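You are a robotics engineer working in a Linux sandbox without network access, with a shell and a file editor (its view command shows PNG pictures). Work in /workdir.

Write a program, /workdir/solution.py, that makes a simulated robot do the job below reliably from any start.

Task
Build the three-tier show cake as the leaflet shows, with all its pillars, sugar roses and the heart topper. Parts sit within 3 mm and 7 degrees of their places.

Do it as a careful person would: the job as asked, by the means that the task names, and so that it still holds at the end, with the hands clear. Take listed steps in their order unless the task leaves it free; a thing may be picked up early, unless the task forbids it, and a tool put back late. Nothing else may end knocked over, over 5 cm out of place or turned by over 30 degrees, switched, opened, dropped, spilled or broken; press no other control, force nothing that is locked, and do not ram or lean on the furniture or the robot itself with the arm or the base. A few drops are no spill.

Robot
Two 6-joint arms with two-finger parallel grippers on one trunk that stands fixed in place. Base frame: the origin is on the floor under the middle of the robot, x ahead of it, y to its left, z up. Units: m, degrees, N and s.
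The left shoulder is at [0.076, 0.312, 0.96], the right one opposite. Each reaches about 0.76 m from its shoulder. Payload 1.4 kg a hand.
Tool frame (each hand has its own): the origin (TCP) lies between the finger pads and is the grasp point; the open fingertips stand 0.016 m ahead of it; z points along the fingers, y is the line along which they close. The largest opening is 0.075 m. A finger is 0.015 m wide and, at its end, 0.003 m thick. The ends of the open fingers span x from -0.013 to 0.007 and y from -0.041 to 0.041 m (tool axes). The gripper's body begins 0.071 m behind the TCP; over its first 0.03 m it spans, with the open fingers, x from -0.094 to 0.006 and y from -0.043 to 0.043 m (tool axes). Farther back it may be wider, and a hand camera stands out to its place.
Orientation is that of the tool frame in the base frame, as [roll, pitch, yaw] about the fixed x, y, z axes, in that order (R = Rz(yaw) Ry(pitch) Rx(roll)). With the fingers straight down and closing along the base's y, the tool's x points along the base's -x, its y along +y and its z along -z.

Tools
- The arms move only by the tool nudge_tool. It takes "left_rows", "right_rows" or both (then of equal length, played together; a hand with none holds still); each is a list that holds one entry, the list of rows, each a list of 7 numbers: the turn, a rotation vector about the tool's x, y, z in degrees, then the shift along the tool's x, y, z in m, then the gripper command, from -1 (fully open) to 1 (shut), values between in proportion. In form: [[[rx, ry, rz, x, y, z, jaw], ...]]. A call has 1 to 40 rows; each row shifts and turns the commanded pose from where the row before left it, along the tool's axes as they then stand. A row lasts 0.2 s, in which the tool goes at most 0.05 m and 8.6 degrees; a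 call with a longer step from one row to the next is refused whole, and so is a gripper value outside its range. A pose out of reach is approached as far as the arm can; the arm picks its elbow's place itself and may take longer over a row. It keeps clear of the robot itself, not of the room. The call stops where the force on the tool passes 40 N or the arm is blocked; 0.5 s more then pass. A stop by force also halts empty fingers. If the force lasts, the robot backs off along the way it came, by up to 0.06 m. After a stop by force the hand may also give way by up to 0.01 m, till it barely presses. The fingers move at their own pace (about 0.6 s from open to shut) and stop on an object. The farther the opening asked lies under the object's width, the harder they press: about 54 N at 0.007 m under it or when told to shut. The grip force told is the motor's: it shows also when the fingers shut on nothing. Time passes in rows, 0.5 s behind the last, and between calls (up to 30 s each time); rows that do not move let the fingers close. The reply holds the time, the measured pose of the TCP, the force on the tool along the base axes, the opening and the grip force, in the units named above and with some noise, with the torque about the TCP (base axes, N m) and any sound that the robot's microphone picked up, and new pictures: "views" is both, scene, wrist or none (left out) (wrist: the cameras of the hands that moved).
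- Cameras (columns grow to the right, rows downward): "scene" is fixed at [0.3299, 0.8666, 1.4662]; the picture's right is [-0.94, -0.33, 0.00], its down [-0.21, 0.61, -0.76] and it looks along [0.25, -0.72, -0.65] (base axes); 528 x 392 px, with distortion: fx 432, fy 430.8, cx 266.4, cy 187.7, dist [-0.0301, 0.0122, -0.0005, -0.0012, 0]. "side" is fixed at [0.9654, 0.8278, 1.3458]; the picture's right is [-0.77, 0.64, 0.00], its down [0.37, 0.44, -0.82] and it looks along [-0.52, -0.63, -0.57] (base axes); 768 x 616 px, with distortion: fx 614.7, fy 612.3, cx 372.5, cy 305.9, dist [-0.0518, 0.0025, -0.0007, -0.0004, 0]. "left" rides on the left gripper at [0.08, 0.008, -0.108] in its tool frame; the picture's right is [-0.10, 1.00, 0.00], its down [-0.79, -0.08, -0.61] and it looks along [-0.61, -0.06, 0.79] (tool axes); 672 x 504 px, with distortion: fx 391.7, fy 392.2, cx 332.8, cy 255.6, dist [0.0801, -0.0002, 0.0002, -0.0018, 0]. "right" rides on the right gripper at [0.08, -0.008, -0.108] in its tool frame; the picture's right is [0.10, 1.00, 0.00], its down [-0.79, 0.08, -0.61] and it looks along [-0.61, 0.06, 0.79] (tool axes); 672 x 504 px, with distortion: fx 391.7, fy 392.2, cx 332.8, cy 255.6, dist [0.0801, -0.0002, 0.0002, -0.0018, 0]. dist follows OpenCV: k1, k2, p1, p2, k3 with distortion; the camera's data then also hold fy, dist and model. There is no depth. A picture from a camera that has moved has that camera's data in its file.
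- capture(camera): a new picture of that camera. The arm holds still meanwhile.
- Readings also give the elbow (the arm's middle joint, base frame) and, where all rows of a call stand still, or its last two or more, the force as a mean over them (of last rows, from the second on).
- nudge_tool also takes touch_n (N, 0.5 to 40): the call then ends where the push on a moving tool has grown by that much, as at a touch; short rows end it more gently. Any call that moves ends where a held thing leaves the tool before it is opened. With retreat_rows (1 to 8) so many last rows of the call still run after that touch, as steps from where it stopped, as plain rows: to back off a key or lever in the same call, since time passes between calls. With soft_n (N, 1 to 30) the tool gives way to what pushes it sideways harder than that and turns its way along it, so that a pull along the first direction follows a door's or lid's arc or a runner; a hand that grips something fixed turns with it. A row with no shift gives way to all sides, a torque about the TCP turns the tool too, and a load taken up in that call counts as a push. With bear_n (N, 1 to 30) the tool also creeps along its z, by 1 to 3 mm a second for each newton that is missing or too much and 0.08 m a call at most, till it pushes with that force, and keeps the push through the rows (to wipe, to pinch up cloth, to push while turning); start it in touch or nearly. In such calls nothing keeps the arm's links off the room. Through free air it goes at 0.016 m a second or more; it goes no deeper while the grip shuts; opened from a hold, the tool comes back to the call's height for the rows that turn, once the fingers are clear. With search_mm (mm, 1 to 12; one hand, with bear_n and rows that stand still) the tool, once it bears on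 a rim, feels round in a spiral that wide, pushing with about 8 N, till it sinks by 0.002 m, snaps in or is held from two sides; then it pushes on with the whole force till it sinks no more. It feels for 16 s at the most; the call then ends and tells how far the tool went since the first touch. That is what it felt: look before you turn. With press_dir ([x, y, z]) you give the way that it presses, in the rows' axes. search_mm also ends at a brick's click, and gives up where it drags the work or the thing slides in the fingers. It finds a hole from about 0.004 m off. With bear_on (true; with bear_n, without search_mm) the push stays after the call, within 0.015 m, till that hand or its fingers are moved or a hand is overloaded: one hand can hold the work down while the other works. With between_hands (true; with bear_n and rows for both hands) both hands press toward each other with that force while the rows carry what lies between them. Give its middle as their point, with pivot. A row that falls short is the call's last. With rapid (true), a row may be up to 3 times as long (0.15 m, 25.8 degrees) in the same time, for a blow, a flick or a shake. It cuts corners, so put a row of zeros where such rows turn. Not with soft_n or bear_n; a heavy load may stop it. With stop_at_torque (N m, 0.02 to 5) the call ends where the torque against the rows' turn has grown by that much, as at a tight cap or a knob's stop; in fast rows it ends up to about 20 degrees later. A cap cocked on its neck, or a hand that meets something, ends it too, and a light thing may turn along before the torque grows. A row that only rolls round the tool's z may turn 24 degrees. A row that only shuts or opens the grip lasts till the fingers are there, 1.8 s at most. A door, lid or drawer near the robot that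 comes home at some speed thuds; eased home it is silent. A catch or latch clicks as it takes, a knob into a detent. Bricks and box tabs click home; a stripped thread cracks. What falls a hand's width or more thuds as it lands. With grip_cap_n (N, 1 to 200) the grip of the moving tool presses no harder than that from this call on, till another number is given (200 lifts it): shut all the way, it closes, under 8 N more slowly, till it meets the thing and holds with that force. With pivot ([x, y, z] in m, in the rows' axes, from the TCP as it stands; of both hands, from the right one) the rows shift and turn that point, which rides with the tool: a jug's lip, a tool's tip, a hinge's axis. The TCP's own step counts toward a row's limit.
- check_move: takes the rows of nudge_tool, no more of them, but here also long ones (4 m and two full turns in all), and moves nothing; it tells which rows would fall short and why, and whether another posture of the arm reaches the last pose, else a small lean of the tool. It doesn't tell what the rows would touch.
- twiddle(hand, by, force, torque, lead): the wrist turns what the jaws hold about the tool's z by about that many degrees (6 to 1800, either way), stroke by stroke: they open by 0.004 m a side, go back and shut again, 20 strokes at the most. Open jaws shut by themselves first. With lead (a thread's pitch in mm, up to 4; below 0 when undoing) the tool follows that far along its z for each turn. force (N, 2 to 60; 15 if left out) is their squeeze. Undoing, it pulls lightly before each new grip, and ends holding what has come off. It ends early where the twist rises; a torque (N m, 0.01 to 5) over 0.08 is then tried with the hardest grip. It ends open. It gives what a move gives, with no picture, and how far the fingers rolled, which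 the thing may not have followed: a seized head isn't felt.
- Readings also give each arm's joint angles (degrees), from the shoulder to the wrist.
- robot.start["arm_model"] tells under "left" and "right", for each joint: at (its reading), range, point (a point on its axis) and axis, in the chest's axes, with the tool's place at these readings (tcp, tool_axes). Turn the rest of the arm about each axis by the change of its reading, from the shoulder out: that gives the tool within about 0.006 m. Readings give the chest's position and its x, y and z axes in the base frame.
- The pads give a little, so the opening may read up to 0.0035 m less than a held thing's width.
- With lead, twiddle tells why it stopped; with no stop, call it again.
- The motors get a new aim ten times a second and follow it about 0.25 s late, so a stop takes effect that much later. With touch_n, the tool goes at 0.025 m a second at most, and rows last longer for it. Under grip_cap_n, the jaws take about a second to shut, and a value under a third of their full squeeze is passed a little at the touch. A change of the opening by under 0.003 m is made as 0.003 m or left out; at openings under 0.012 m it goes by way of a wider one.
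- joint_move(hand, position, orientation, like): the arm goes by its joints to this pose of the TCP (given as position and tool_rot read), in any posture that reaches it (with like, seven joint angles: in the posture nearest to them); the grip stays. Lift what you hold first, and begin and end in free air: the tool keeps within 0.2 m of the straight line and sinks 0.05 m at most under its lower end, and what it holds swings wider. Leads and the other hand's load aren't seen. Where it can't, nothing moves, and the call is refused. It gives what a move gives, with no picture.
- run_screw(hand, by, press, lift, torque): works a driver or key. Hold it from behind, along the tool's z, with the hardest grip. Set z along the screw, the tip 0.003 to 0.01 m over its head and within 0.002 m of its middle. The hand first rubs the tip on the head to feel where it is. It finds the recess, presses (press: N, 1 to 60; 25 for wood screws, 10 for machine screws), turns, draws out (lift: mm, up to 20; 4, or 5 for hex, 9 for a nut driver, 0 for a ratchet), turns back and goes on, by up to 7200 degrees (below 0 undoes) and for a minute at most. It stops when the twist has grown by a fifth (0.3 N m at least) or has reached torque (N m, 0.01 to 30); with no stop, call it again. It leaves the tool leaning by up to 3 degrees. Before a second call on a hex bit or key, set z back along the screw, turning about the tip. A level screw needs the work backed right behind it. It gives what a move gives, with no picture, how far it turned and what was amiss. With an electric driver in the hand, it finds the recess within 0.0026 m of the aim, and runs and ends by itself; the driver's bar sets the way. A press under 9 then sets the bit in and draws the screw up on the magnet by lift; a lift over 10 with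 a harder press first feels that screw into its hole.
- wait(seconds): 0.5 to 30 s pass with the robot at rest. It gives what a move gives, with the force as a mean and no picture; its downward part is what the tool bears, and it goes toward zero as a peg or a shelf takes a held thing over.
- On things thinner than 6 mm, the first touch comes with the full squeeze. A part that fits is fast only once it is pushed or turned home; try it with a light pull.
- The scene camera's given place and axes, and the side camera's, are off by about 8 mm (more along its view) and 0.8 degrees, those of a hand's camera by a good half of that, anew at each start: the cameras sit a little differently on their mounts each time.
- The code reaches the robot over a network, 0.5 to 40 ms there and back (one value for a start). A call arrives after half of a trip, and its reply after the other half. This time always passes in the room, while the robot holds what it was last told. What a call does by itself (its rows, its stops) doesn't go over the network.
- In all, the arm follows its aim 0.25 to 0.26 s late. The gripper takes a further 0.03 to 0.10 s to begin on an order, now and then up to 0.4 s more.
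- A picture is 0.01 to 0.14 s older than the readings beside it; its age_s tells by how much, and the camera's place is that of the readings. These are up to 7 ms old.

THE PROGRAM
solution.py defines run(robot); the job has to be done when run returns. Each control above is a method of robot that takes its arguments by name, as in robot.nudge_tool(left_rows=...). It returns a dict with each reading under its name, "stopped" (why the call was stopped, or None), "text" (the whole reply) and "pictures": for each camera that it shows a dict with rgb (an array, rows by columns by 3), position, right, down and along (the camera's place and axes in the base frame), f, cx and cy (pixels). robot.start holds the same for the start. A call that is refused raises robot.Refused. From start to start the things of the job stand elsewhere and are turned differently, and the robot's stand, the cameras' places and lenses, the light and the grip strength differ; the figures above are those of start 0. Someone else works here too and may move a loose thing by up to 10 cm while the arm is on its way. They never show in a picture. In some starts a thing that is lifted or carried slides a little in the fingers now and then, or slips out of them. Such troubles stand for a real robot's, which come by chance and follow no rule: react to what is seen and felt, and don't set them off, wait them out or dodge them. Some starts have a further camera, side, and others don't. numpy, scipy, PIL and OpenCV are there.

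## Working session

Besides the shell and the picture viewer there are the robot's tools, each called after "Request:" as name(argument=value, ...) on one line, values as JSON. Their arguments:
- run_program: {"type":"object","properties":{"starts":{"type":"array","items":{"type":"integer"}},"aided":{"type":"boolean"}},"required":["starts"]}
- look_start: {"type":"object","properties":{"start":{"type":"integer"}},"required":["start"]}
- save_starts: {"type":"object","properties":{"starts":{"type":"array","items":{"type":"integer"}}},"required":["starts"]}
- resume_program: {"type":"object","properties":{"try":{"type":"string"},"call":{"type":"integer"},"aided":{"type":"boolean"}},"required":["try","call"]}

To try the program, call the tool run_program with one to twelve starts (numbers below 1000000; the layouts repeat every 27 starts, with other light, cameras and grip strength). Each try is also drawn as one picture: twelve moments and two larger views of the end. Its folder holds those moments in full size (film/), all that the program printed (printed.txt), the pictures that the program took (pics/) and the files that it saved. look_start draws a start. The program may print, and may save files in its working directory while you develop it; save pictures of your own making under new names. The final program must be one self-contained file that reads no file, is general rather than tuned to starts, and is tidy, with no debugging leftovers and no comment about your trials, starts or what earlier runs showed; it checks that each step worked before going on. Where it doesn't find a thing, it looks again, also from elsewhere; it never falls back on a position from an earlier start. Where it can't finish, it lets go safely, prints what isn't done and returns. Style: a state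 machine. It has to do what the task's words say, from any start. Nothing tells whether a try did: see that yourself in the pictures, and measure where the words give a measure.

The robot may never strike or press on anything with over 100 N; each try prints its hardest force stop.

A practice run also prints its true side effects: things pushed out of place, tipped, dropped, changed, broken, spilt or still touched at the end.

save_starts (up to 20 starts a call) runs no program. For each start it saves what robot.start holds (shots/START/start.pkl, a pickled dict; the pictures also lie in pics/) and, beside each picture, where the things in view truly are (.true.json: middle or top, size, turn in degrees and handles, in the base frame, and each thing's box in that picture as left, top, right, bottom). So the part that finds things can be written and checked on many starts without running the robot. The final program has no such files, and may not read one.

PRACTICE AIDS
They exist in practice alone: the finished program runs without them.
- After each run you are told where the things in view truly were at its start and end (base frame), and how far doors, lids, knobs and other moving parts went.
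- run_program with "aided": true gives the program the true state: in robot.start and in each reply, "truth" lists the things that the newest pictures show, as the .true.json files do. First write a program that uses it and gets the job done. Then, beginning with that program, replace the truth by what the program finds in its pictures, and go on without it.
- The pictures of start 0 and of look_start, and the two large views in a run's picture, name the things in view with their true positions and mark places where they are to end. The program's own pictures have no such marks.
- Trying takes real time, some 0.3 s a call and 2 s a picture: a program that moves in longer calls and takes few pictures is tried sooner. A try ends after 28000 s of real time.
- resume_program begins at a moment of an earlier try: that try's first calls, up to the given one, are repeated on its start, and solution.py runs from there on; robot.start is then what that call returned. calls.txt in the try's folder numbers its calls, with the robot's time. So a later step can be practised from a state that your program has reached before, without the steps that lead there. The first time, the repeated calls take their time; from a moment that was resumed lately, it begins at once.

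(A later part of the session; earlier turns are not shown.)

```bash
cd /workdir && cat src/80_bench* src/55_things*
```

```text
# ---------------------------------------------------------------- the bench

class Bench:
    """The things on the table as far as the pictures have shown them, and the hands that look at them."""
    GOOD, FAIR = 0.7, 0.52
    STANDING = [spread((shift, shift, 0), (0, 0, angle)) for shift, angle in ((0.4, 0.3), (5, 4), (50, 10))]
    UNKNOWN = [spread((130, 130, 0), (0, 0, 10))]
    HELD = [spread((0.3, 0.1, 0.3), (0.5, 0.8, 0.4)), spread((3, 0.5, 3), (4, 7, 2)), spread((8, 1, 8), (8, 20, 6))]
    SURVEY = [(0.55, 0.1), (0.55, -0.08), (0.53, 0.36), (0.53, -0.33), (0.66, 0.33), (0.66, -0.33), (0.45, 0.2), (0.45, -0.2)]
    FARTHEST, EASY_REACH = 0.655, 0.63
    UNSEEN = fixture(((400, 800), (-600, 600), (0, TABLE / MM + 110)))

    def __init__(self, robot):
        self.belief = belief = Belief()
        self.hands = [Hand(robot, belief, side) for side in ('left', 'right')]
        self.large = Body(belief, 'large tier', None, offset(z=TABLE), ON_TABLE, large_shape())
        self.racks = pillars, flowers = Rack(belief, 'pillar rack', BIG_HOLE), Rack(belief, 'flower rack', SMALL_HOLE)
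        self.medium = Tier(belief, 'medium tier', MEDIUM_SIZE, 3.0, LONG_PILLAR_SPOTS, SHORT_PILLAR_SPOTS)
        self.small = Tier(belief, 'small tier', SMALL_SIZE, 1.6, SHORT_PILLAR_SPOTS, [])
        self.risers = [self.medium.riser, self.small.riser]
        loose = [Pillar(belief, *kind) for kind in [('long pillar', LONG_PILLAR), ('short pillar', SHORT_PILLAR)] * 3]
        loose += [Heart(belief, kind) if kind == 'heart' else Rose(belief, kind)
                  for kind in ('red', 'pink', 'pink', 'yellow', 'heart', 'pink')]
        for part, seat in zip(loose, pillars.seats + flowers.seats):
            part.rest_on(seat, 0.0)
            part.homes = seat.parent.seats
        self.parts = loose + [self.medium, self.small]
        self.latest = {}
        self.missing = [self.large, *self.racks, self.medium, self.small]
        for hand in self.hands:
            fingers = hand.solids()[:2]
            Sight(Picture(robot.start['pictures'][hand.side]), hand.camera, fingers).fit(fingers)

    @property
    def things(self):
        return [self.large, *self.racks, *self.parts]

    @property
    def solids(self):
        return [solid for solid in self.things + self.risers if not any(map(solid.rides_on, self.missing))]

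    def lose(self, thing):
        if thing not in self.missing:
            self.missing.append(thing)

    def write_off(self, part):
        if part.seat:
            part.seat.part = None
        self.parts.remove(part)

    def take(self, part, hand, grip, hold):
        part.ride_in(hand, grip, hold)
        for rack in self.racks:
            rack.show_empty_holes()

    def set_down(self, part, hand, seat):
        hand.load = None
        part.rest_on(seat, yaw_of(inverse(seat.pose) @ part.pose))
        for rack in self.racks:
            rack.show_empty_holes()

    def pose_shown(self, part, hand):
        """Where the hand's latest picture shows a part that may stand proud of its seat; None if it doesn't show there."""
        start = self.belief.snapshot()
        part.loosen(spread((0, 0, 2.5), (1, 1, 0)))
        share, pose = self.latest[hand].fit([part]) or 0.0, part.pose
        self.belief.restore(start)
        return pose if share > self.FAIR else None

    def other(self, hand):
        return self.hands[hand is self.hands[0]]

    def obstacles(self, *but):
        return ROOM + [self.UNSEEN] * bool(self.missing) + [solid for solid in self.things + self.risers if solid not in but]

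    def reach_any(self, hand, goals):
        """Takes an arm to the first of some postures that it has a way to; the other arm makes way if it has to."""
        other = self.other(hand)
        for goal in goals:
            route = plan_route(hand, goal, self.obstacles(hand.load) + other.solids())
            if route is None and not other.load and length(other.angles - other.home) > 0.1 and goal is not hand.home:
                return self.reach_any(other, [other.home]) and self.reach_any(hand, goals)
            if route is not None:
                hand.follow(route)
                return True
        return False

    def travel(self, hand, goal):
        if not self.reach_any(hand, [goal]):
            raise Trouble(f'the {hand.side} arm finds no clear way')

    def view(self, hand, targets, elevations, distance, keep_clear=(), blockers=(), other_eye=None):
        """Takes the hand's camera to where it sees the targets; tells whether it got to such a place."""
        busy = self.other(hand).solids() if self.other(hand).load else []
        hand.opening = OPEN
        return self.reach_any(hand, plan_views(hand, targets, elevations, distance, self.obstacles() + busy + list(keep_clear),
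                                               self.solids + list(blockers), other_eye))

    def way_nearer(self):
        """The shortest clear shift that brings the cake within easy reach, or the one that comes closest."""
        x, y = combinations(range(-120, 1, 5), range(-60, 61, 10)) * MM
        shifts, rim = np.c_[x, y, 0 * x], np.c_[ring_of(BOARD_RADIUS, range(0, 360, 10)), np.full(36, 34 * MM)]
        paths = apply(self.large.pose, rim) + shifts[:, None, None] * np.linspace(0, 1, 6)[:, None, None]
        room = np.min([hull.distance(apply(inverse(solid.pose), paths)).min(2)
                       for solid in (*self.racks, self.medium, self.small) for hull in solid.shape.hulls], 0)
        clear = room.min(1) >= min(room[0, 0] - MM, 8 * MM)
        excess = np.maximum(self.large.pose[0, 3] + x - self.EASY_REACH, 0)
        return shifts[np.argmin(np.where(clear, length(shifts) + 5 * excess, np.inf))]

    def sight(self, hand):
        picture = hand.picture()
        self.latest[hand] = Sight(picture, hand.camera, self.solids + hand.solids()[:3] + self.other(hand).solids())
        return self.latest[hand]

    def track(self, sight, thing, doubts, enough=GOOD, toll=0.09):
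        """Fits a thing with all that it carries, giving it more and more play.

        Tells whether it was made out, or None if the picture doesn't show its place.
        """
        family = [thing] + [part for part in self.parts if part.rides_on(thing) and part is not thing]
        start = best = self.belief.snapshot()
        best_share = self.FAIR
        for rung, doubt in enumerate(doubts):
            self.belief.restore(start)
            thing.loosen(doubt)
            if doubt[5] > 8 * DEG and thing in (self.large, self.medium, self.small):
                sight.fit([thing], round_only=True)
                self.find_turn(sight, family)
            share = sight.fit(family)
            if (share or 0.0) - toll * rung > best_share:
                best, best_share = self.belief.snapshot(), share - toll * rung
            if share is None or share > enough:
                break
        self.belief.restore(best)
        return None if share is None and rung == 0 else best is not start

    def track_held(self, sight, part):
        return self.track(sight, part, self.HELD, 0.66, 0.12)

    def find_turn(self, sight, family):
        """Turns a cake about its axis to where its holes, its pegs and the parts on it fit best."""
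        cake, start, turns = family[0], family[0].value, np.arange(-60, 60, 2.5)
        support = []
        for degrees in turns:
            cake.value = start @ frame(about_z(degrees))
            support.append(sight.support(family))
        cake.value = start @ frame(about_z(turns[np.argmax(np.array(support) - 0.002 * np.abs(turns))]))

    def survey(self, spots):
        """Looks down at places on the table, and again at what was only glimpsed, until nothing is missing."""
        spots = list(spots)
        for _ in range(len(spots) + 6):
            if not self.missing or not spots:
                return
            x, y = spots.pop(0)
            hand = self.hands[int(y < 0)]
            hand = self.other(hand) if hand.load else hand
            if not self.view(hand, np.array([[x, y, TABLE + 0.03]]), (55, 45, 65), 0.4):
                continue
            sight = self.sight(hand)
            for thing in self.things:
                if not thing.parent and thing not in self.missing and self.in_view(sight, thing) > 0.5:
                    self.track(sight, thing, self.STANDING)
            for thing in list(self.missing):
                glimpse = self.discover(sight, thing, (x, y))
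                if glimpse is not None and all(length(glimpse - spot) > 0.06 for spot in [(x, y), *spots]):
                    spots.append(glimpse)

    @staticmethod
    def in_view(sight, thing):
        """Which share of a thing's outline lies in the picture and clear of the arms."""
        points = sight.outline(thing, 7.0).points
        arms = [solid for solid in sight.solids if solid.halo]
        return np.mean(sight.picture.holds(sight.pixels(points)) & ~hidden(sight.eye, points, arms))

    def discover(self, sight, thing, spot):
        """Searches a picture for a missing thing; tells its place if too little of it shows to be sure."""
        start = self.belief.snapshot()
        thing.attach(None, frame(thing.value[:3, :3], (*spot, thing.value[2, 3])), ON_TABLE)
        family = [solid for solid in self.things if solid.rides_on(thing)]
        sight.solids += family
        glimpse = thing.pose[:2, 3] if self.track(sight, thing, self.UNKNOWN) else None
        if (glimpse is not None and self.in_view(sight, thing) > 0.55
                and np.mean([sight.shares.get(body, 0) > self.FAIR for body in family]) > 0.7):
            self.missing.remove(thing)
            return None
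        del sight.solids[-len(family):]
        self.belief.restore(start)
        return glimpse


# ---------------------------------------------------------------- the parts and how they may be held

TABLE = 0.74
OPEN = 75 * MM
ON_TABLE = spread((1, 1, 0), (0, 0, 1))
AZIMUTHS = np.arange(0, 360, 5)


class Part(Body):
    """A thing that goes onto the cake. Its origin lies in the middle of the face that it rests on."""
    symmetry = len(AZIMUTHS)
    peg_spots = [CENTRE]
    weight, least_leeway, regrip_cost = 0.0, 5.0, 8.0
    stages, leans = (0.35, 1.0), ()
    hover, tolerance = 7 * MM, 1.5 * MM
    side_view = (2, 9, 17, 26), (25, 15, 35, 5), 0.2
    seat = None
    play = spread((0.3, 0.3, 0.2), (0.6, 0.6, 0))

    def __init__(self, belief, name):
        super().__init__(belief, name, None, offset(z=TABLE + RISER_HEIGHT * MM), ON_TABLE, self.shape_when(loose=False))
        self.homes, self.shunned = [], {}

    @property
    def is_round(self):
        return self.symmetry == len(AZIMUTHS)

    def rest_on(self, seat, yaw):
        self.seat, seat.part, self.shape = seat, self, self.shape_when(loose=False)
        self.attach(seat.parent, seat.value @ frame(about_z(wrap(yaw, 360 / self.symmetry))), self.play)

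    def ride_in(self, hand, grip, hold):
        """The fingers have closed on it at about `grip`; they centre it, and it settles toward `hold`."""
        self.seat.part = self.seat = None
        self.shape, hand.load = self.shape_when(loose=True), self
        local = inverse(hold) @ grip @ inverse(hand.tool.pose) @ self.pose
        local[1, 3] = inverse(hold)[1, 3]
        self.attach(hand.tool, local, spread((0.8, 0.5, 0.8), 1.5))

    def fills(self, gap):
        return abs(gap - self.width) < 9 * MM

    @property
    def peg_tips(self):
        return np.array([(*spot, -self.peg) for spot in self.peg_spots])

    @property
    def corners(self):
        return np.concatenate([hull.corners for hull in self.shape.hulls] + [self.peg_tips])

    @property
    def lift(self):
        """How high over a seat it travels."""
        return self.peg + 2.5 * self.hover

    def approach(self, grasps):
        """Where the open hand comes from, and goes back to."""
        return moved(grasps, 25 * MM * (UP - grasps[..., :3, 2]))

    def holds(self):
        """The grips as they are once the part has settled between the fingers."""
        return self.grips()[0]

    @staticmethod
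    def pinches(tilts, pad, tip_heights):
        """Grips that have the part's axis run through the point `pad` of the tool and the fingertips at a height."""
        rotation = tool_rotation(0.0, tilts)
        position = -rotate(rotation, np.array(pad) * MM)
        position[:, 2] = tip_heights * MM - rotate(rotation, np.array([6.5, 0, 15.5]) * MM)[:, 2]
        return frame(about_z(AZIMUTHS)) @ frame(rotation, position)[:, None]


class Rose(Part):
    peg, squeeze = 22 * MM, 30.0

    def __init__(self, belief, colour):
        self.colour, self.width = colour, (36 if colour == 'red' else 26) * MM
        self.height, self.opening = self.width * 0.73, self.width + 20 * MM
        super().__init__(belief, colour + ' rose')

    def shape_when(self, loose):
        return rose_shape(self.colour, self.width / MM, loose)

    def grips(self):
        tilts = np.arange(15.0, 76, 4)
        grips = self.pinches(tilts, (-3, 0, 8), self.height / MM - 13.5)
        return grips, np.repeat(((tilts - 42) / 25)[:, None] ** 2, len(AZIMUTHS), 1)


class Pillar(Part):
    peg, width, opening, squeeze = 26 * MM, 24 * MM, 44 * MM, 40.0

    def __init__(self, belief, name, height):
        self.height = height * MM
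        super().__init__(belief, name)

    def shape_when(self, loose):
        return pillar_shape(self.height / MM, loose)

    def grips(self):
        tilts, depths = combinations(np.arange(20, 85, 4), (26, 34))
        grips = self.pinches(tilts, (-3, 0, -2), self.height / MM - depths)
        return grips, np.repeat((((tilts - 45) / 25) ** 2 + (34 - depths) / 30)[:, None], len(AZIMUTHS), 1)


class Heart(Part):
    symmetry, peg, width, height, opening, squeeze = 2, 22 * MM, 48 * MM, 55 * MM, 68 * MM, 20.0
    play = spread((0.3, 0.3, 0.2), (0.6, 0.6, 5))

    def shape_when(self, loose):
        return heart_shape(loose)

    def grips(self):
        """By its two edges, from about straight in front or behind."""
        tilts = np.arange(20.0, 89, 3)
        skew = np.abs(wrap(AZIMUTHS, 180))
        cost = ((tilts[:, None] - 45) / 25) ** 2 + np.where(skew <= 5, (skew / 5) ** 2, np.inf)
        return self.pinches(tilts, (-3, 0, 4), 43.5 - 11.5 * np.cos(tilts * DEG) - 9.5 * np.sin(tilts * DEG)), cost


class Tier(Part):
    symmetry, peg, opening, squeeze, least_leeway, regrip_cost = 3, 11 * MM, OPEN, 50.0, 6.0, 25.0
    pegs_seen, stages, leans = False, (0.45, 0.72, 1.0), (1.5, 3.0, 4.5)
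    hover, tolerance = 11 * MM, 2.2 * MM
    side_view = (2, 9), (4, 0, 8, 12), 0.25
    play = spread((0.8, 0.8, 0.3), (0.3, 0.3, 1))

    def __init__(self, belief, name, size, weight, peg_spots, hole_spots):
        self.size, self.weight, self.peg_spots, self.hole_spots = size, weight, peg_spots, hole_spots
        self.height = self.width = size[2] * MM
        super().__init__(belief, name)
        self.riser = Body(belief, 'riser', self, offset(z=-RISER_HEIGHT * MM), spread(), riser_shape())
        self.seat = Seat('riser', self.riser, CENTRE, RISER_HEIGHT)
        self.seat.part, self.homes = self, [self.seat]

    def rest_on(self, seat, yaw):
        super().rest_on(seat, yaw)
        if seat in self.homes:
            self.attach(None, self.pose, spread((4, 4, 0), (0, 0, 3)))
            self.riser.attach(self, offset(z=-RISER_HEIGHT * MM), spread())

    def ride_in(self, hand, grip, hold):
        if self.riser.parent:
            self.riser.attach(None, self.riser.pose, ON_TABLE)
        super().ride_in(hand, grip, hold)

    def shape_when(self, loose):
        return tier_shape(*self.size, self.peg_spots, self.hole_spots)

    def approach(self, grasps):
        return moved(grasps, -0.7 * self.size[0] * MM * unit(grasps[..., :3, 2] * (1, 1, 0)))

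    def bites(self):
        """Grips with one finger flat on the icing and the other under the plate, and how far those dip as they enter."""
        plate, radius, height = self.size
        dips, rolls, sides = combinations(range(2, 17, 2), (-90, 90), np.arange(-2, 3) * (20 if radius > 60 else 5))
        tips = np.sqrt(max(radius - 21, 31) ** 2 - np.maximum(np.abs(sides) - 6, 0) ** 2)
        return frame(tool_rotation(0.0, 90.0, rolls), np.c_[-tips - 15.5, sides, 0 * sides + height / 2] * MM), dips

    def holds(self):
        return frame(about_z(AZIMUTHS)) @ self.bites()[0][:, None]

    def grips(self):
        """Dipping fingers enter with the upper one clear of the icing, even if the lower one brushes the plate's rim."""
        holds, dips = self.bites()
        rim = apply(inverse(holds), np.c_[ring_of(self.size[0] * MM, AZIMUTHS), 0 * AZIMUTHS])
        rim = np.where(on_finger(rim, 0.0), rim[..., 2], 0).min(1)
        dip, pivot = frame(turn(np.outer(dips * DEG, (0, 1, 0)))), holds[:, :3, 3] + np.outer(rim, (1, 0, 0)) - self.height / 2 * UP
        grips = frame(position=pivot) @ dip @ frame(position=-pivot) @ holds
        above = apply(grips, [(0, 0, 15.5 * MM)])[:, 0, 2] + OPEN / 2 * np.cos(dips * DEG) - self.height
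        room = above + (OPEN - self.height) / 2 / np.cos(dips * DEG)
        grips = moved(grips, np.outer(np.maximum(room / 2, 2 * MM) - above, UP))
        cost = (dips / 9) ** 2 + (holds[:, 1, 3] / (50 * MM)) ** 2 + (np.maximum(6 * MM - room, 0) / (3 * MM)) ** 2
        blocked = on_finger(apply(inverse(self.holds()), self.peg_tips), 8 * MM).any(-1)
        return frame(about_z(AZIMUTHS)) @ grips[:, None], cost[:, None] + np.where(blocked, np.inf, 0)


class Rack(Body):
    def __init__(self, belief, name, hole):
        super().__init__(belief, name, None, offset(z=TABLE), ON_TABLE, rack_shape(hole, []))
        self.hole = hole
        self.seats = [Seat(name, self, spot, RACK_HEIGHT) for spot in RACK_SPOTS]

    def show_empty_holes(self):
        self.shape = rack_shape(self.hole, [seat.value[:2, 3] for seat in self.seats if not seat.part])


class Seat(Solid):
    """Where a part rests on another thing, and the part that rests there."""

    def __init__(self, name, support, spot, height):
        super().__init__(support, offset(*spot, height * MM), None)
        self.name, self.part = name, None
```

```bash
cd /workdir && cat src/90_build*; cat dev/mock.py; cat dev/wrap.py; cat dev/build.sh
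```

```text
# ---------------------------------------------------------------- the job

class Builder:
    """The state machine: each state does one step, checks it and names the next state."""
    MOST_TROUBLES, PATIENCE = 7, 60
    PROBES = [(0, 0, 0)] * 2 + [(*spot, 0) for spot in ring_of(2.2 * MM, (90, 270, 0, 180))]

    def __init__(self, robot):
        self.robot, self.bench = robot, Bench(robot)
        bench = self.bench
        steps = (('red rose', bench.large, [CENTRE], LARGE_HEIGHT),
                 ('pink rose', bench.large, ROSE_SPOTS, LARGE_HEIGHT),
                 ('long pillar', bench.large, LONG_PILLAR_SPOTS, LARGE_HEIGHT),
                 ('medium tier', bench.large, [CENTRE], LARGE_HEIGHT + LONG_PILLAR),
                 ('yellow rose', bench.medium, [CENTRE], MEDIUM_HEIGHT),
                 ('short pillar', bench.medium, SHORT_PILLAR_SPOTS, MEDIUM_HEIGHT),
                 ('small tier', bench.medium, [CENTRE], MEDIUM_HEIGHT + SHORT_PILLAR),
                 ('heart', bench.small, [CENTRE], SMALL_HEIGHT))
        self.seats = [Seat(name, support, spot, height) for name, support, spots, height in steps for spot in spots]
        self.undone = list(self.seats)
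        self.plan = self.post = None
        self.misses = self.troubles = self.states_spent = 0
        self.among_parts = False

    def run(self):
        state = self.survey
        while state and self.troubles < 2 * self.MOST_TROUBLES:
            self.states_spent += 1
            try:
                if self.states_spent % self.PATIENCE == 0:
                    raise Trouble('the step makes no headway')
                state = state()
            except (Trouble, self.robot.Refused) as trouble:
                print(trouble)
                self.troubles += 1
                state = self.recover
        print('not done: ' + ', '.join(seat.name for seat in self.undone) if self.undone else 'the cake is built')

    @property
    def hand(self):
        return self.plan.hand

    @property
    def watcher(self):
        return self.bench.other(self.plan.hand)

    @property
    def part(self):
        return self.plan.part

    @property
    def holding(self):
        return any(hand.load for hand in self.bench.hands)

    @property
    def watching(self):
        """Whether the other hand stands at a post that suits the plan."""
        return (self.post is not None and length(self.watcher.angles - self.post[0]) < 0.05
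                and np.less(apart(self.plan.rest(), self.post[1]), (15 * MM, 12)).all())

    @property
    def eyes(self):
        return [self.watcher, self.hand] if self.watching else [self.hand]

    def look(self, thing, *hands):
        """Fits what a thing stands on, and the held part, to a picture of each hand; tells how far the thing has moved."""
        bench, base, expected, found = self.bench, thing.base, thing.pose, []
        for hand in hands:
            sight = bench.sight(hand)
            found.append(bench.track(sight, base, bench.STANDING))
            if self.holding:
                bench.track_held(sight, self.part)
        if False in found and True not in found:
            bench.lose(base)
            raise Trouble(f'the {base.name} is not where it was')
        return apart(expected, thing.pose)[0]

    def watch(self):
        """The other hand's camera takes up a view of the seat from the side."""
        hand, part, plan = self.hand, self.part, self.plan
        seated = plan.carried(0.0) if hand.load else plan.rest() @ plan.hold
        poses = [moved(seated, (part.peg + part.hover) * UP), seated, part.approach(seated)]
        if not hand.load:
            poses += [part.pose @ plan.grip, part.approach(part.pose @ plan.grip)]
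        future = [hand.solids(hand.posture(pose)) for pose in poses]
        heights, elevations, distance = part.side_view
        targets = np.concatenate([apply(plan.rest(part.peg + height * MM), part.peg_tips) for height in heights])
        posted = self.bench.view(self.watcher, targets, elevations, distance, sum(future, []), future[0],
                                 (poses[0] @ hand.camera.value)[:3, 3])
        self.post = (self.watcher.angles, plan.rest()) if posted else None

    def back_off(self):
        """The open hand leaves a part the way that it came."""
        hand, grasp = self.hand, self.hand.tool.pose
        self.among_parts = False
        for share in self.part.stages:
            hand.slide(blend(grasp, self.part.approach(grasp), share))

    # ------------------------------------------------------------ states: getting ready

    def survey(self):
        bench = self.bench
        bench.survey([thing.pose[:2, 3] for thing in bench.missing if self.plan] + bench.SURVEY)
        if bench.missing:
            raise Trouble('not found: ' + ', '.join(thing.name for thing in bench.missing))
        return self.carry if self.holding else self.choose

    def choose(self):
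        bench = self.bench
        if not self.undone or self.troubles >= self.MOST_TROUBLES:
            return self.finish
        seat = self.undone[0]
        parts = [seat.part] if seat.part else [part for part in bench.parts if part.name == seat.name and part.seat in part.homes]
        if not parts:
            return self.finish
        plans = [plan_transfer(bench.hands, part, seat, bench.obstacles(part)) for part in parts]
        self.plan = min(plans, key=lambda plan: plan.cost)
        if not np.isfinite(self.plan.cost):
            raise Trouble(f'no hand can bring the {seat.name} to its place')
        return self.find_pegs if self.part is bench.small and not bench.small.pegs_seen else self.post_watcher

    def find_pegs(self):
        """The small tier's turn shows only in its pegs, from nearly level with the table."""
        bench, tier = self.bench, self.part
        hand = bench.hands[int(tier.pose[1, 3] < 0)]
        ring = apply(tier.pose, np.c_[ring_of(length(np.array(tier.peg_spots[0])), range(0, 360, 20)), np.full(18, -7 * MM)])
        if not bench.view(hand, ring, (4, 2, 6, 9), 0.19):
            raise Trouble('there is no view of the pegs')
        tier.pegs_seen = bench.track(bench.sight(hand), tier, [spread((2, 2, 0), (0, 0, 30))])
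        if not tier.pegs_seen:
            bench.lose(tier)
            raise Trouble('the small tier is not where it was')
        return self.choose

    def post_watcher(self):
        """The other hand goes to its post now, unless the part stands on its side of the table."""
        self.post = None
        if self.watcher.chain.points[0, 1] * self.part.pose[1, 3] > 0.02:
            return self.reach
        self.watch()
        return self.choose if self.watching and self.look(self.plan.seat, self.watcher) > 15 * MM else self.reach

    # ------------------------------------------------------------ states: moving a part

    def reach(self):
        hand, part = self.hand, self.part
        hand.opening = part.opening
        self.bench.travel(hand, hand.posture(part.approach(part.pose @ self.plan.grip)))
        return self.choose if self.look(part, hand) > 15 * MM else self.grasp

    def grasp(self):
        hand, part, plan = self.hand, self.part, self.plan
        for share in (0.0, *part.stages):
            grasp, tolerance = part.pose @ plan.grip, 1.2 * MM if share else 2.5 * MM
            hand.settle(blend(part.approach(grasp), grasp, share), tolerance, tolerance, rounds=4)
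            self.among_parts = True
            if share and self.look(part, hand) > 15 * MM:
                raise Trouble(f'the {part.name} has moved')
        hand.settle(part.pose @ plan.grip, 1.2 * MM, rounds=3)
        hand.grip(0.0, part.squeeze)
        if not part.fills(hand.gap):
            raise Trouble(f'the fingers missed the {part.name}')
        self.bench.take(part, hand, plan.grip, plan.hold)
        return self.lift

    def lift(self):
        hand, part = self.hand, self.part
        hand.burden = part.weight
        start = moved(hand.tool.pose, (self.plan.origin.pose - part.pose)[2, 3] * UP)
        hand.slide(moved(start, 0.5 * part.peg * UP), 8 * MM)
        hand.settle(moved(start, part.lift * UP), 4 * MM, 5 * MM, 8 * MM, rounds=3)
        if not (part.fills(hand.gap) and self.bench.track_held(self.bench.sight(hand), part)):
            raise Trouble(f'the {part.name} is not to be seen in the hand')
        self.misses = 0
        return self.carry

    def carry(self):
        hand, part, plan = self.hand, self.part, self.plan
        plan.adapt(self.bench.obstacles(part))
        self.bench.travel(hand, hand.posture(plan.carried(part.lift)))
        if not self.watching:
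            self.watch()
        return self.align

    def align(self):
        hand, part, plan = self.hand, self.part, self.plan
        height = part.peg + part.hover
        for attempt in range(7):
            if self.look(plan.seat, *self.eyes) > 15 * MM:
                return self.carry
            miss = plan.miss(part.pose, height)
            allowed = part.tolerance * max(1, attempt / 3)
            if length(miss[:, :2]).max() < allowed and abs(miss[:, 2].min()) < 3 * allowed:
                return self.insert
            hand.settle(plan.carried(height), 0.7 * allowed, 1.5 * allowed, rounds=4)
        raise Trouble(f'the {part.name} does not come to rest over its place')

    def insert(self):
        hand, part, plan = self.hand, self.part, self.plan
        probe = self.PROBES[self.misses]
        hand.settle(moved(plan.carried(part.peg + part.hover / 2), probe), 0.6 * part.tolerance, part.hover / 3, rounds=4)
        for height, aside in ((part.peg - 6 * MM, probe), (part.peg / 3, 0), (-1.5 * MM, 0)):
            for _ in range(3):
                hand.slide(moved(plan.carried(height), aside), 4 * MM)
                above = plan.miss(part.pose, height)[:, 2].min()
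                if above < 2.5 * MM:
                    break
            if above > 3.5 * MM:
                return self.aim_again
        self.look(plan.seat, self.eyes[0])
        above = plan.miss(part.pose)[:, 2]
        if above.min() > 5 * MM or above.max() > part.peg - MM:
            return self.aim_again
        far = plan.seat.parent is self.bench.large and self.bench.large.pose[0, 3] > self.bench.FARTHEST
        return self.pull if far and not isinstance(part, Tier) else self.release

    def aim_again(self):
        """The peg stands on something: see where, then lift it off."""
        hand, part, plan = self.hand, self.part, self.plan
        self.misses += 1
        if self.misses == len(self.PROBES):
            raise Trouble(f'the {part.name} does not go in')
        part.loosen(spread((1.5, 0.5, 1.5), (2, 3, 1)))
        hand.tool.loosen(hand.SLACK)
        self.look(plan.seat, *self.eyes)
        hand.slide(moved(hand.tool.pose, -plan.miss(part.pose, part.peg + part.hover)[:, 2].min() * UP), 4 * MM)
        return self.align

    def pull(self):
        """The cake stands too far off for its upper parts: draw it nearer by the part that has just gone in."""
        bench, hand, plan = self.bench, self.hand, self.plan
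        shift = bench.way_nearer()
        bench.travel(self.watcher, self.watcher.home)
        start = plan.carried(-1.5 * MM)
        for share in np.linspace(0, 1, int(length(shift) / (25 * MM)) + 2)[1:]:
            before = self.part.pose
            hand.slide(moved(start, share * shift), 4 * MM)
            bench.large.value = moved(bench.large.value, (self.part.pose - before)[:3, 3] * (1, 1, 0))
            bench.large.loosen(bench.STANDING[1])
            self.look(plan.seat, hand)
        hand.slide(plan.carried(-1.5 * MM), 4 * MM)
        self.watch()
        return self.release

    def release(self):
        hand, part, plan = self.hand, self.part, self.plan
        grasp, hand.burden = hand.tool.pose, 0.0
        if part.weight:
            sinking = (grasp - plan.rest() @ inverse(part.value))[2, 3] - plan.miss(part.pose)[:, 2].min()
            grasp = moved(grasp, -sinking * UP)
            hand.slide(grasp, 4 * MM)
        hand.grip(part.opening)
        self.bench.set_down(part, hand, plan.seat)
        hand.settle(grasp, 1 * MM, 1.5 * MM, rounds=3)
        self.back_off()
        return self.check

    def check(self):
        """Sees whether the part sits on its seat: from where the hands are, else from other places."""
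        bench, part, plan = self.bench, self.part, self.plan
        ends, shown = apply(plan.rest(), [(0, 0, 0), (0, 0, part.height)]), None
        for hand, elevations in [(hand, None) for hand in self.eyes] + [(self.watcher, (35, 45, 25)), (self.hand, (15, 25, 35))]:
            if elevations and not bench.view(hand, ends, elevations, part.side_view[2] + 0.04):
                continue
            self.look(part, hand)
            pose = bench.pose_shown(part, hand)
            if pose is not None and plan.is_met_by(pose):
                if plan.seat in self.undone:
                    self.undone.remove(plan.seat)
                    self.troubles = self.states_spent = 0
                return self.choose
            shown = shown if pose is None else pose
        if shown is None:
            bench.write_off(part)
            raise Trouble(f'the {part.name} is lost')
        part.value = part.value @ inverse(part.pose) @ shown
        raise Trouble(f'the {part.name} does not sit on its place')

    def finish(self):
        for hand in self.bench.hands:
            self.bench.reach_any(hand, [hand.home])

    # ------------------------------------------------------------ states: after a trouble

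    def recover(self):
        """A step that fails once is tried again; after that the part goes back, to be taken in another way."""
        for hand in self.bench.hands:
            if hand.astray:
                hand.take_new_aim()
        if self.plan and self.troubles > 1:
            self.plan.shun()
        if self.holding:
            if not self.part.fills(self.hand.gap):
                return self.slipped
            return self.steady if self.troubles < self.MOST_TROUBLES + 3 else self.let_go
        if self.among_parts:
            self.hand.grip(self.part.opening)
            self.back_off()
            self.bench.lose(self.part.base)
        return self.survey if self.troubles < self.MOST_TROUBLES else self.finish

    def steady(self):
        """Lifts the held part clear and sees anew how it sits in the hand."""
        hand, part, plan = self.hand, self.part, self.plan
        for seat in (plan.origin, plan.seat):
            place = (part.pose - seat.pose)[:3, 3]
            if length(place) < 60 * MM and place[2] < part.lift - 5 * MM:
                hand.slide(moved(hand.tool.pose, (part.lift - place[2]) * UP), 8 * MM)
        part.loosen(self.bench.HELD[1] / 2)
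        self.bench.track_held(self.bench.sight(hand), part)
        if self.troubles > 1 and not any(map(plan.origin.rides_on, self.bench.missing)):
            plan.turn_back()
        self.misses = 0
        return self.survey

    def slipped(self):
        """The part has left the fingers; it may have sunk onto the nearer of its two seats."""
        hand, part, plan = self.hand, self.part, self.plan
        if apart(part.pose, plan.origin.pose)[0] < apart(part.pose, plan.seat.pose)[0]:
            plan.turn_back()
        hand.burden = 0.0
        hand.grip(part.opening)
        self.bench.set_down(part, hand, plan.seat)
        self.back_off()
        return self.check

    def let_go(self):
        """There is no way left to a seat: the part is lowered till it touches, and left there."""
        hand = self.hand
        hand.lower_to_touch(self.part.pose[2, 3] - TABLE)
        hand.burden = 0.0
        hand.grip(OPEN)
        hand.load = None
        self.bench.write_off(self.part)
        self.back_off()
        return self.finish


def run(robot):
    Builder(robot).run()
"""mock.py first last [dx dy [thing]] : kinematic mock robot, perception replaced by truth. WRAP=1 runs through the wrapper."""
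import os; os.environ['OMP_NUM_THREADS']='1'; os.environ['OPENBLAS_NUM_THREADS']='1'
from scene import *
import time,traceback
from scipy.spatial.transform import Rotation as Rot
WRAP=os.environ.get('WRAP')
def trial(s,shift=None,which='large tier'):
    os.chdir('/workdir'); S=load(); T=truth(s)
    if not any(t['name'].startswith('medium') for t in T) or not any(t['name'].startswith('small d') for t in T): return None
    true={dict(large='large tier',prack='pillar rack',frack='flower rack',medium='medium tier',small='small tier').get(k):p for k,p in poses(S,T)}
    if any(k not in true for k in('large tier','pillar rack','flower rack')): return None
    if shift is not None: true[which]=S.moved(true[which],(*shift,0))
    start=pickle.load(open(f'shots/{s}/start.pkl','rb')); B=[]; msgs=[]
    class Robot:
        Refused=KeyboardInterrupt
        def __init__(r):
            r.start=start; r.ch={h:S.Chain(start,h) for h in('left','right')}
            r.cmd={h:S.frame(Rot.from_euler('xyz',start[h+'_tool_rot'],degrees=True).as_matrix(),start[h+'_position']) for h in r.ch}
            r.q={h:r.ch[h].solve(r.cmd[h]) for h in r.ch}; r.gap={h:.075 for h in r.ch}; r.calls=0
            r.mount={h:S.inverse(r.cmd[h])@S.Picture(start['pictures'][h]).read_pose for h in r.ch}
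        def reply(r,text=''):
            out=dict(stopped=None,text=text); r.calls+=1
            for h in r.ch:
                P=r.ch[h].forward(r.q[h]); out.update({h+'_position':P[:3,3],h+'_tool_rot':Rot.from_matrix(P[:3,:3]).as_euler('xyz',degrees=True),h+'_finger_gap':r.gap[h]})
            return out
        def nudge_tool(r,views=None,grip_cap_n=None,touch_n=None,**kw):
            (key,(rows,)),=kw.items(); h=key[:-5]; hand=B[0].bench.hands[h=='right']; text=''; assert 0<len(rows)<=40
            for row in rows:
                assert S.length(np.array(row[:3]))<8.6 and S.length(np.array(row[3:6]))<.05,row
                r.cmd[h]=r.cmd[h]@S.frame(S.turn(np.radians(row[:3])),row[3:6]); q=r.ch[h].solve(r.cmd[h]); lo=r.ch[h].low-np.radians([0,0,11,0,0,0])
                if not (S.apart(r.ch[h].forward(q),r.cmd[h])[0]<1e-4 and (q>lo).all() and (q<r.ch[h].high).all()): text='out of reach'; r.cmd[h]=r.ch[h].forward(r.q[h]); break
                q=q-hand.sag(q); r.q[h]=np.clip(r.q[h],q-hand.FRICTION,q+hand.FRICTION)
            want=(1-rows[-1][6])/2*.075; r.gap[h]=want if want>.001 else B[0].part.width-.002
            if hand.load and B[0].plan.seat.parent is B[0].bench.large and B[0].now=='pull': true['large tier']=S.moved(true['large tier'],(hand.pose_at(r.q[h])@hand.load.value-true['large tier']@B[0].plan.seat.value)[:3,3]*(1,1,0))
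            return r.reply(text)
        def joint_move(r,hand,position,orientation,like):
            r.cmd[hand]=S.frame(Rot.from_euler('xyz',orientation,degrees=True).as_matrix(),position); return r.reply()
        def capture(r,camera):
            P=r.ch[camera].forward(r.q[camera])@r.mount[camera]
            return dict(pictures={camera:dict(start['pictures'][camera],position=P[:3,3],right=P[:3,0],down=P[:3,1],along=P[:3,2])})
    def track(self,sight,thing,doubts,*a):
        if thing.parent: return True
        old=thing.value; thing.value=true[thing.name].copy(); sight.shares={b:1. for b in self.things}
        if S.length(old[:2,3]-thing.value[:2,3])<.3 and sum(len(sight.edges(b).points) for b in self.things if b.rides_on(thing))>12: return True
        thing.value=old; return False
    S.Bench.track=track; S.Sight.fit=lambda self,b,**k:1.0
    init=S.Builder.__init__
    def new_init(self,robot): B.append(self); init(self,robot)
    S.Builder.__init__=new_init
    for n in('pull','release'):
        def g(self,f=getattr(S.Builder,n),n=n): self.now=n; msgs.append('pull') if n=='pull' else 0; return f(self)
        setattr(S.Builder,n,g)
    S.Builder.now=''; S.print=lambda *a,**k:print(*a,**k) if k else msgs.append(f'[{14-len(B[0].undone)}] '+' '.join(map(str,a))[-300:])
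    if WRAP:
        os.makedirs('tmp/mock',exist_ok=True); os.chdir('tmp/mock'); exec(open('/workdir/dev/wrap.py').read(),S.__dict__)
    r=Robot(); t=time.time()
    try: S.run(r)
    except Exception: msgs.append(' '.join(traceback.format_exc().split('\n')[-4:]))
    return f'{s} {np.round(true[which][:2,3],3)} {r.calls} calls {time.time()-t:.0f}s: '+'; '.join(msgs)
if __name__=='__main__':
    for s in range(int(sys.argv[1]),int(sys.argv[2])):
        a=(np.array(sys.argv[3:5],float),*sys.argv[5:]) if len(sys.argv)>3 else ()
        print(trial(s,*a) or (s+27<40 and trial(s+27,*a)),flush=True)


# ================================================================ development wrapper
import time as _time, pickle as _pickle, traceback as _tb, os as _os
_os.makedirs('snap', exist_ok=True); _LOG = open('log.txt', 'w'); _T0 = _time.time(); _REC = []; _N = dict(pic=0, call=0, ov=0); _B = [None]; _TRUTH = [[]]
def _log(*a):
    print(*a, file=_LOG, flush=True)
def _r(v, k=1000, d=1):
    return np.round(np.asarray(v, float) * k, d).tolist()
class _Robot:
    def __init__(self, robot):
        self._robot, self.start, self.Refused = robot, robot.start, robot.Refused
        _REC.append(('start', {}, self._pack(robot.start)))
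    def _pack(self, r):
        r = dict(r)
        r['pictures'] = {k: dict(v, rgb=cv2.imencode('.png', np.asarray(v['rgb']))[1] if k in ('left', 'right') and not _REC else None) for k, v in (r.get('pictures') or {}).items()}
        return r
    def __getattr__(self, name):
        def call(**kw):
            r = getattr(self._robot, name)(**kw); _N['call'] += 1
            _REC.append((name, kw, self._pack(r)))
            if name == 'capture': _N['pic'] += 1
            if r.get('truth'): _TRUTH[0] = r['truth']
            if 'out of reach' in r.get('text', ''): _log('   REACH', r['text'][-200:])
            if r.get('stopped'): _log('   STOPPED', r['stopped'])
            for k in r:
                if 'sound' in k and r[k]: _log('   SOUND', r[k])
            return r
        return call
def _overlay(sight, bodies, name):
    im = (255 * (sight.picture.rgb / 255.) ** .75).astype(np.uint8)
    for b in bodies:
        for p in sight.pixels(sight.edges(b, 6.0).points):
            cv2.circle(im, (int(round(p[0] * 4)), int(round(p[1] * 4))), 3, (0, 255, 0), -1, cv2.LINE_AA, 2)
    _os.makedirs('ov', exist_ok=True)
    cv2.imwrite(name, im[::-1, ::-1, ::-1], [cv2.IMWRITE_JPEG_QUALITY, 88])
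_fit0, _track0, _play0, _settle0 = Sight.fit, Bench.track, Hand.play, Hand.settle
_SH = []
def _fit(self, bodies, **kw):
    s = _fit0(self, bodies, **kw); _SH.append(('r' if kw else '') + '%.2f' % (s or 0)); return s
class _Pickler(_pickle.Pickler):
    def persistent_id(self, o):
        if isinstance(o, type) and globals().get(o.__name__) is o: return o.__name__
        if isinstance(o, _Robot): return 'robot'
        if isinstance(o, Picture): return 'picture'
        if callable(o) and not isinstance(o, type) and getattr(o, '__module__', None) == _log.__module__: return 'robot'
def _dumps(o):
    import io; f = io.BytesIO(); _Pickler(f).dump(o); return f.getvalue()
def _track(self, sight, thing, doubts, *more):
    before = _dumps((self, sight, thing, doubts, more, _B[0]))
    del _SH[:]; t = _time.time(); rel0 = inverse(sight.camera.pose) @ thing.pose
    ok = _track0(self, sight, thing, doubts, *more)
    if (len(_SH) > 1 or ok is False or thing.parent) and _N['pic'] > 4:
        import gzip; _os.makedirs('snap', exist_ok=True); gzip.open(f'snap/{_N["pic"]:03d}{"h" if thing.parent else "s"}.gz', 'wb', 1).write(before)
    d, a = apart(rel0, inverse(sight.camera.pose) @ thing.pose); side = 'LR'[sight.camera is self.hands[1].camera]
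    extra = ''
    if thing.parent: extra = ' inhand %s lean %.1f' % (_r(thing.value[:3, 3]), lean_of(thing.pose))
    low = [(b.name, round(float(v), 2)) for b, v in sight.shares.items() if v < .55]
    _log(f'   pic{_N["pic"]} {side} {thing.name}: {"ok" if ok else "unseen" if ok is None else "FAIL"} {" ".join(_SH)} moved {d*1e3:.1f}mm {a:.1f}deg at {_r(thing.pose[:3,3])} yaw {yaw_of(thing.pose):.1f}{extra} {low or ""} {_time.time()-t:.1f}s')
    sight.drawn = getattr(sight, 'drawn', []) + [b for b in self.things if b.rides_on(thing) and ok]
    _overlay(sight, sight.drawn, f'ov/{_N["pic"]:03d}.jpg')
    return ok
def _play(self, poses, **kw):
    try: _play0(self, poses, **kw)
    finally: _log(f'      c{_N["call"]} {self.side[0].upper()} rows {len(poses)} at {_r(self.tool.pose[:3,3])} lead {_r(self.command[:3,3]-self.reading[:3,3])} gap {self.gap*1e3:.1f} bias {_r(self.bias,57.3,1)[1:4]}')
def _settle(self, goal, *a, **kw):
    n = _N['call']; _settle0(self, goal, *a, **kw)
    _log(f'    settle {_N["call"]-n} calls miss {_r(goal[:3,3]-self.tool.pose[:3,3])} {apart(goal,self.tool.pose)[1]:.1f}deg')
_sits0 = Bench.pose_shown
def _sits(self, part, hand):
    del _SH[:]; pose = _sits0(self, part, hand); plan = _B[0].plan; place = inverse(plan.rest()) @ (part.pose if pose is None else pose)
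    ok = pose is not None and plan.is_met_by(pose)
    if not ok:
        import gzip; gzip.open(f'snap/{_N["pic"]:03d}c.gz', 'wb', 1).write(_dumps((self, self.latest[hand], part, None, None, _B[0])))
    _log(f'   sits {part.name} {hand.side} {ok} {_SH} off {_r(place[:3,3])} lean {lean_of(place):.1f} yaw {wrap(yaw_of(place), 360 / part.symmetry):.1f}'); return pose
Bench.pose_shown = _sits
Sight.fit, Bench.track, Hand.play, Hand.settle = _fit, _track, _play, _settle
def _wrap_state(name):
    f = getattr(Builder, name)
    def g(self, *a):
        _B[0] = self; p = self.plan
        _log(f'== {name} [{_time.time()-_T0:.0f}s c{_N["call"]}]', (f'{p.part.name} {p.hand.side} tilt {np.degrees(np.arccos(-p.grip[2,2])):.0f} cost {p.cost:.1f} seat {p.seat.name}' if p and name == 'reach' else ''), *a)
        try: out = f(self, *a)
        except Trouble as e: _log('   TROUBLE', e); raise
        if p and _TRUTH[0] and name in ('lift', 'align', 'insert', 'release', 'grasp'):
            c = [t for t in _TRUTH[0] if t['name'].split()[0] == p.part.name.split()[0]]
            if c:
                t = min(c, key=lambda t: length(np.array(t['centre'][:2]) - p.part.pose[:2, 3])); _log('    truth', t['centre'], t.get('yaw'), 'tilt', t.get('tilt'), t.get('foot_top_z'))
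        return out
    g.__name__ = name; setattr(Builder, name, g)
for _n in [n for n, f in vars(Builder).items() if callable(f) and not isinstance(f, staticmethod) and f.__code__.co_argcount == 1 and n not in ('__init__', 'run', 'watch', 'back_off')]:
    _wrap_state(_n)
_run0 = run
def run(robot):
    try: _run0(_Robot(robot))
    except Exception:
        _log(_tb.format_exc()); print(_tb.format_exc()[-600:])
    finally:
        _pickle.dump(_REC, open('rec.pkl', 'wb'))
        done = 14 - len(_B[0].undone) if _B[0] else 0
        _log('END', done); print(f'placed {done}/14, {_N["call"]} calls, {_N["pic"]} pictures, {_time.time()-_T0:.0f} s')
#!/bin/bash
# build.sh [extra files]: concatenates src into solution.py (drops the ~ marks of fitted numbers)
cd /workdir; cat src/*.py "$@" | sed -E 's/~(-?[0-9]+\.[0-9]+)/\1/g' > solution.py
```

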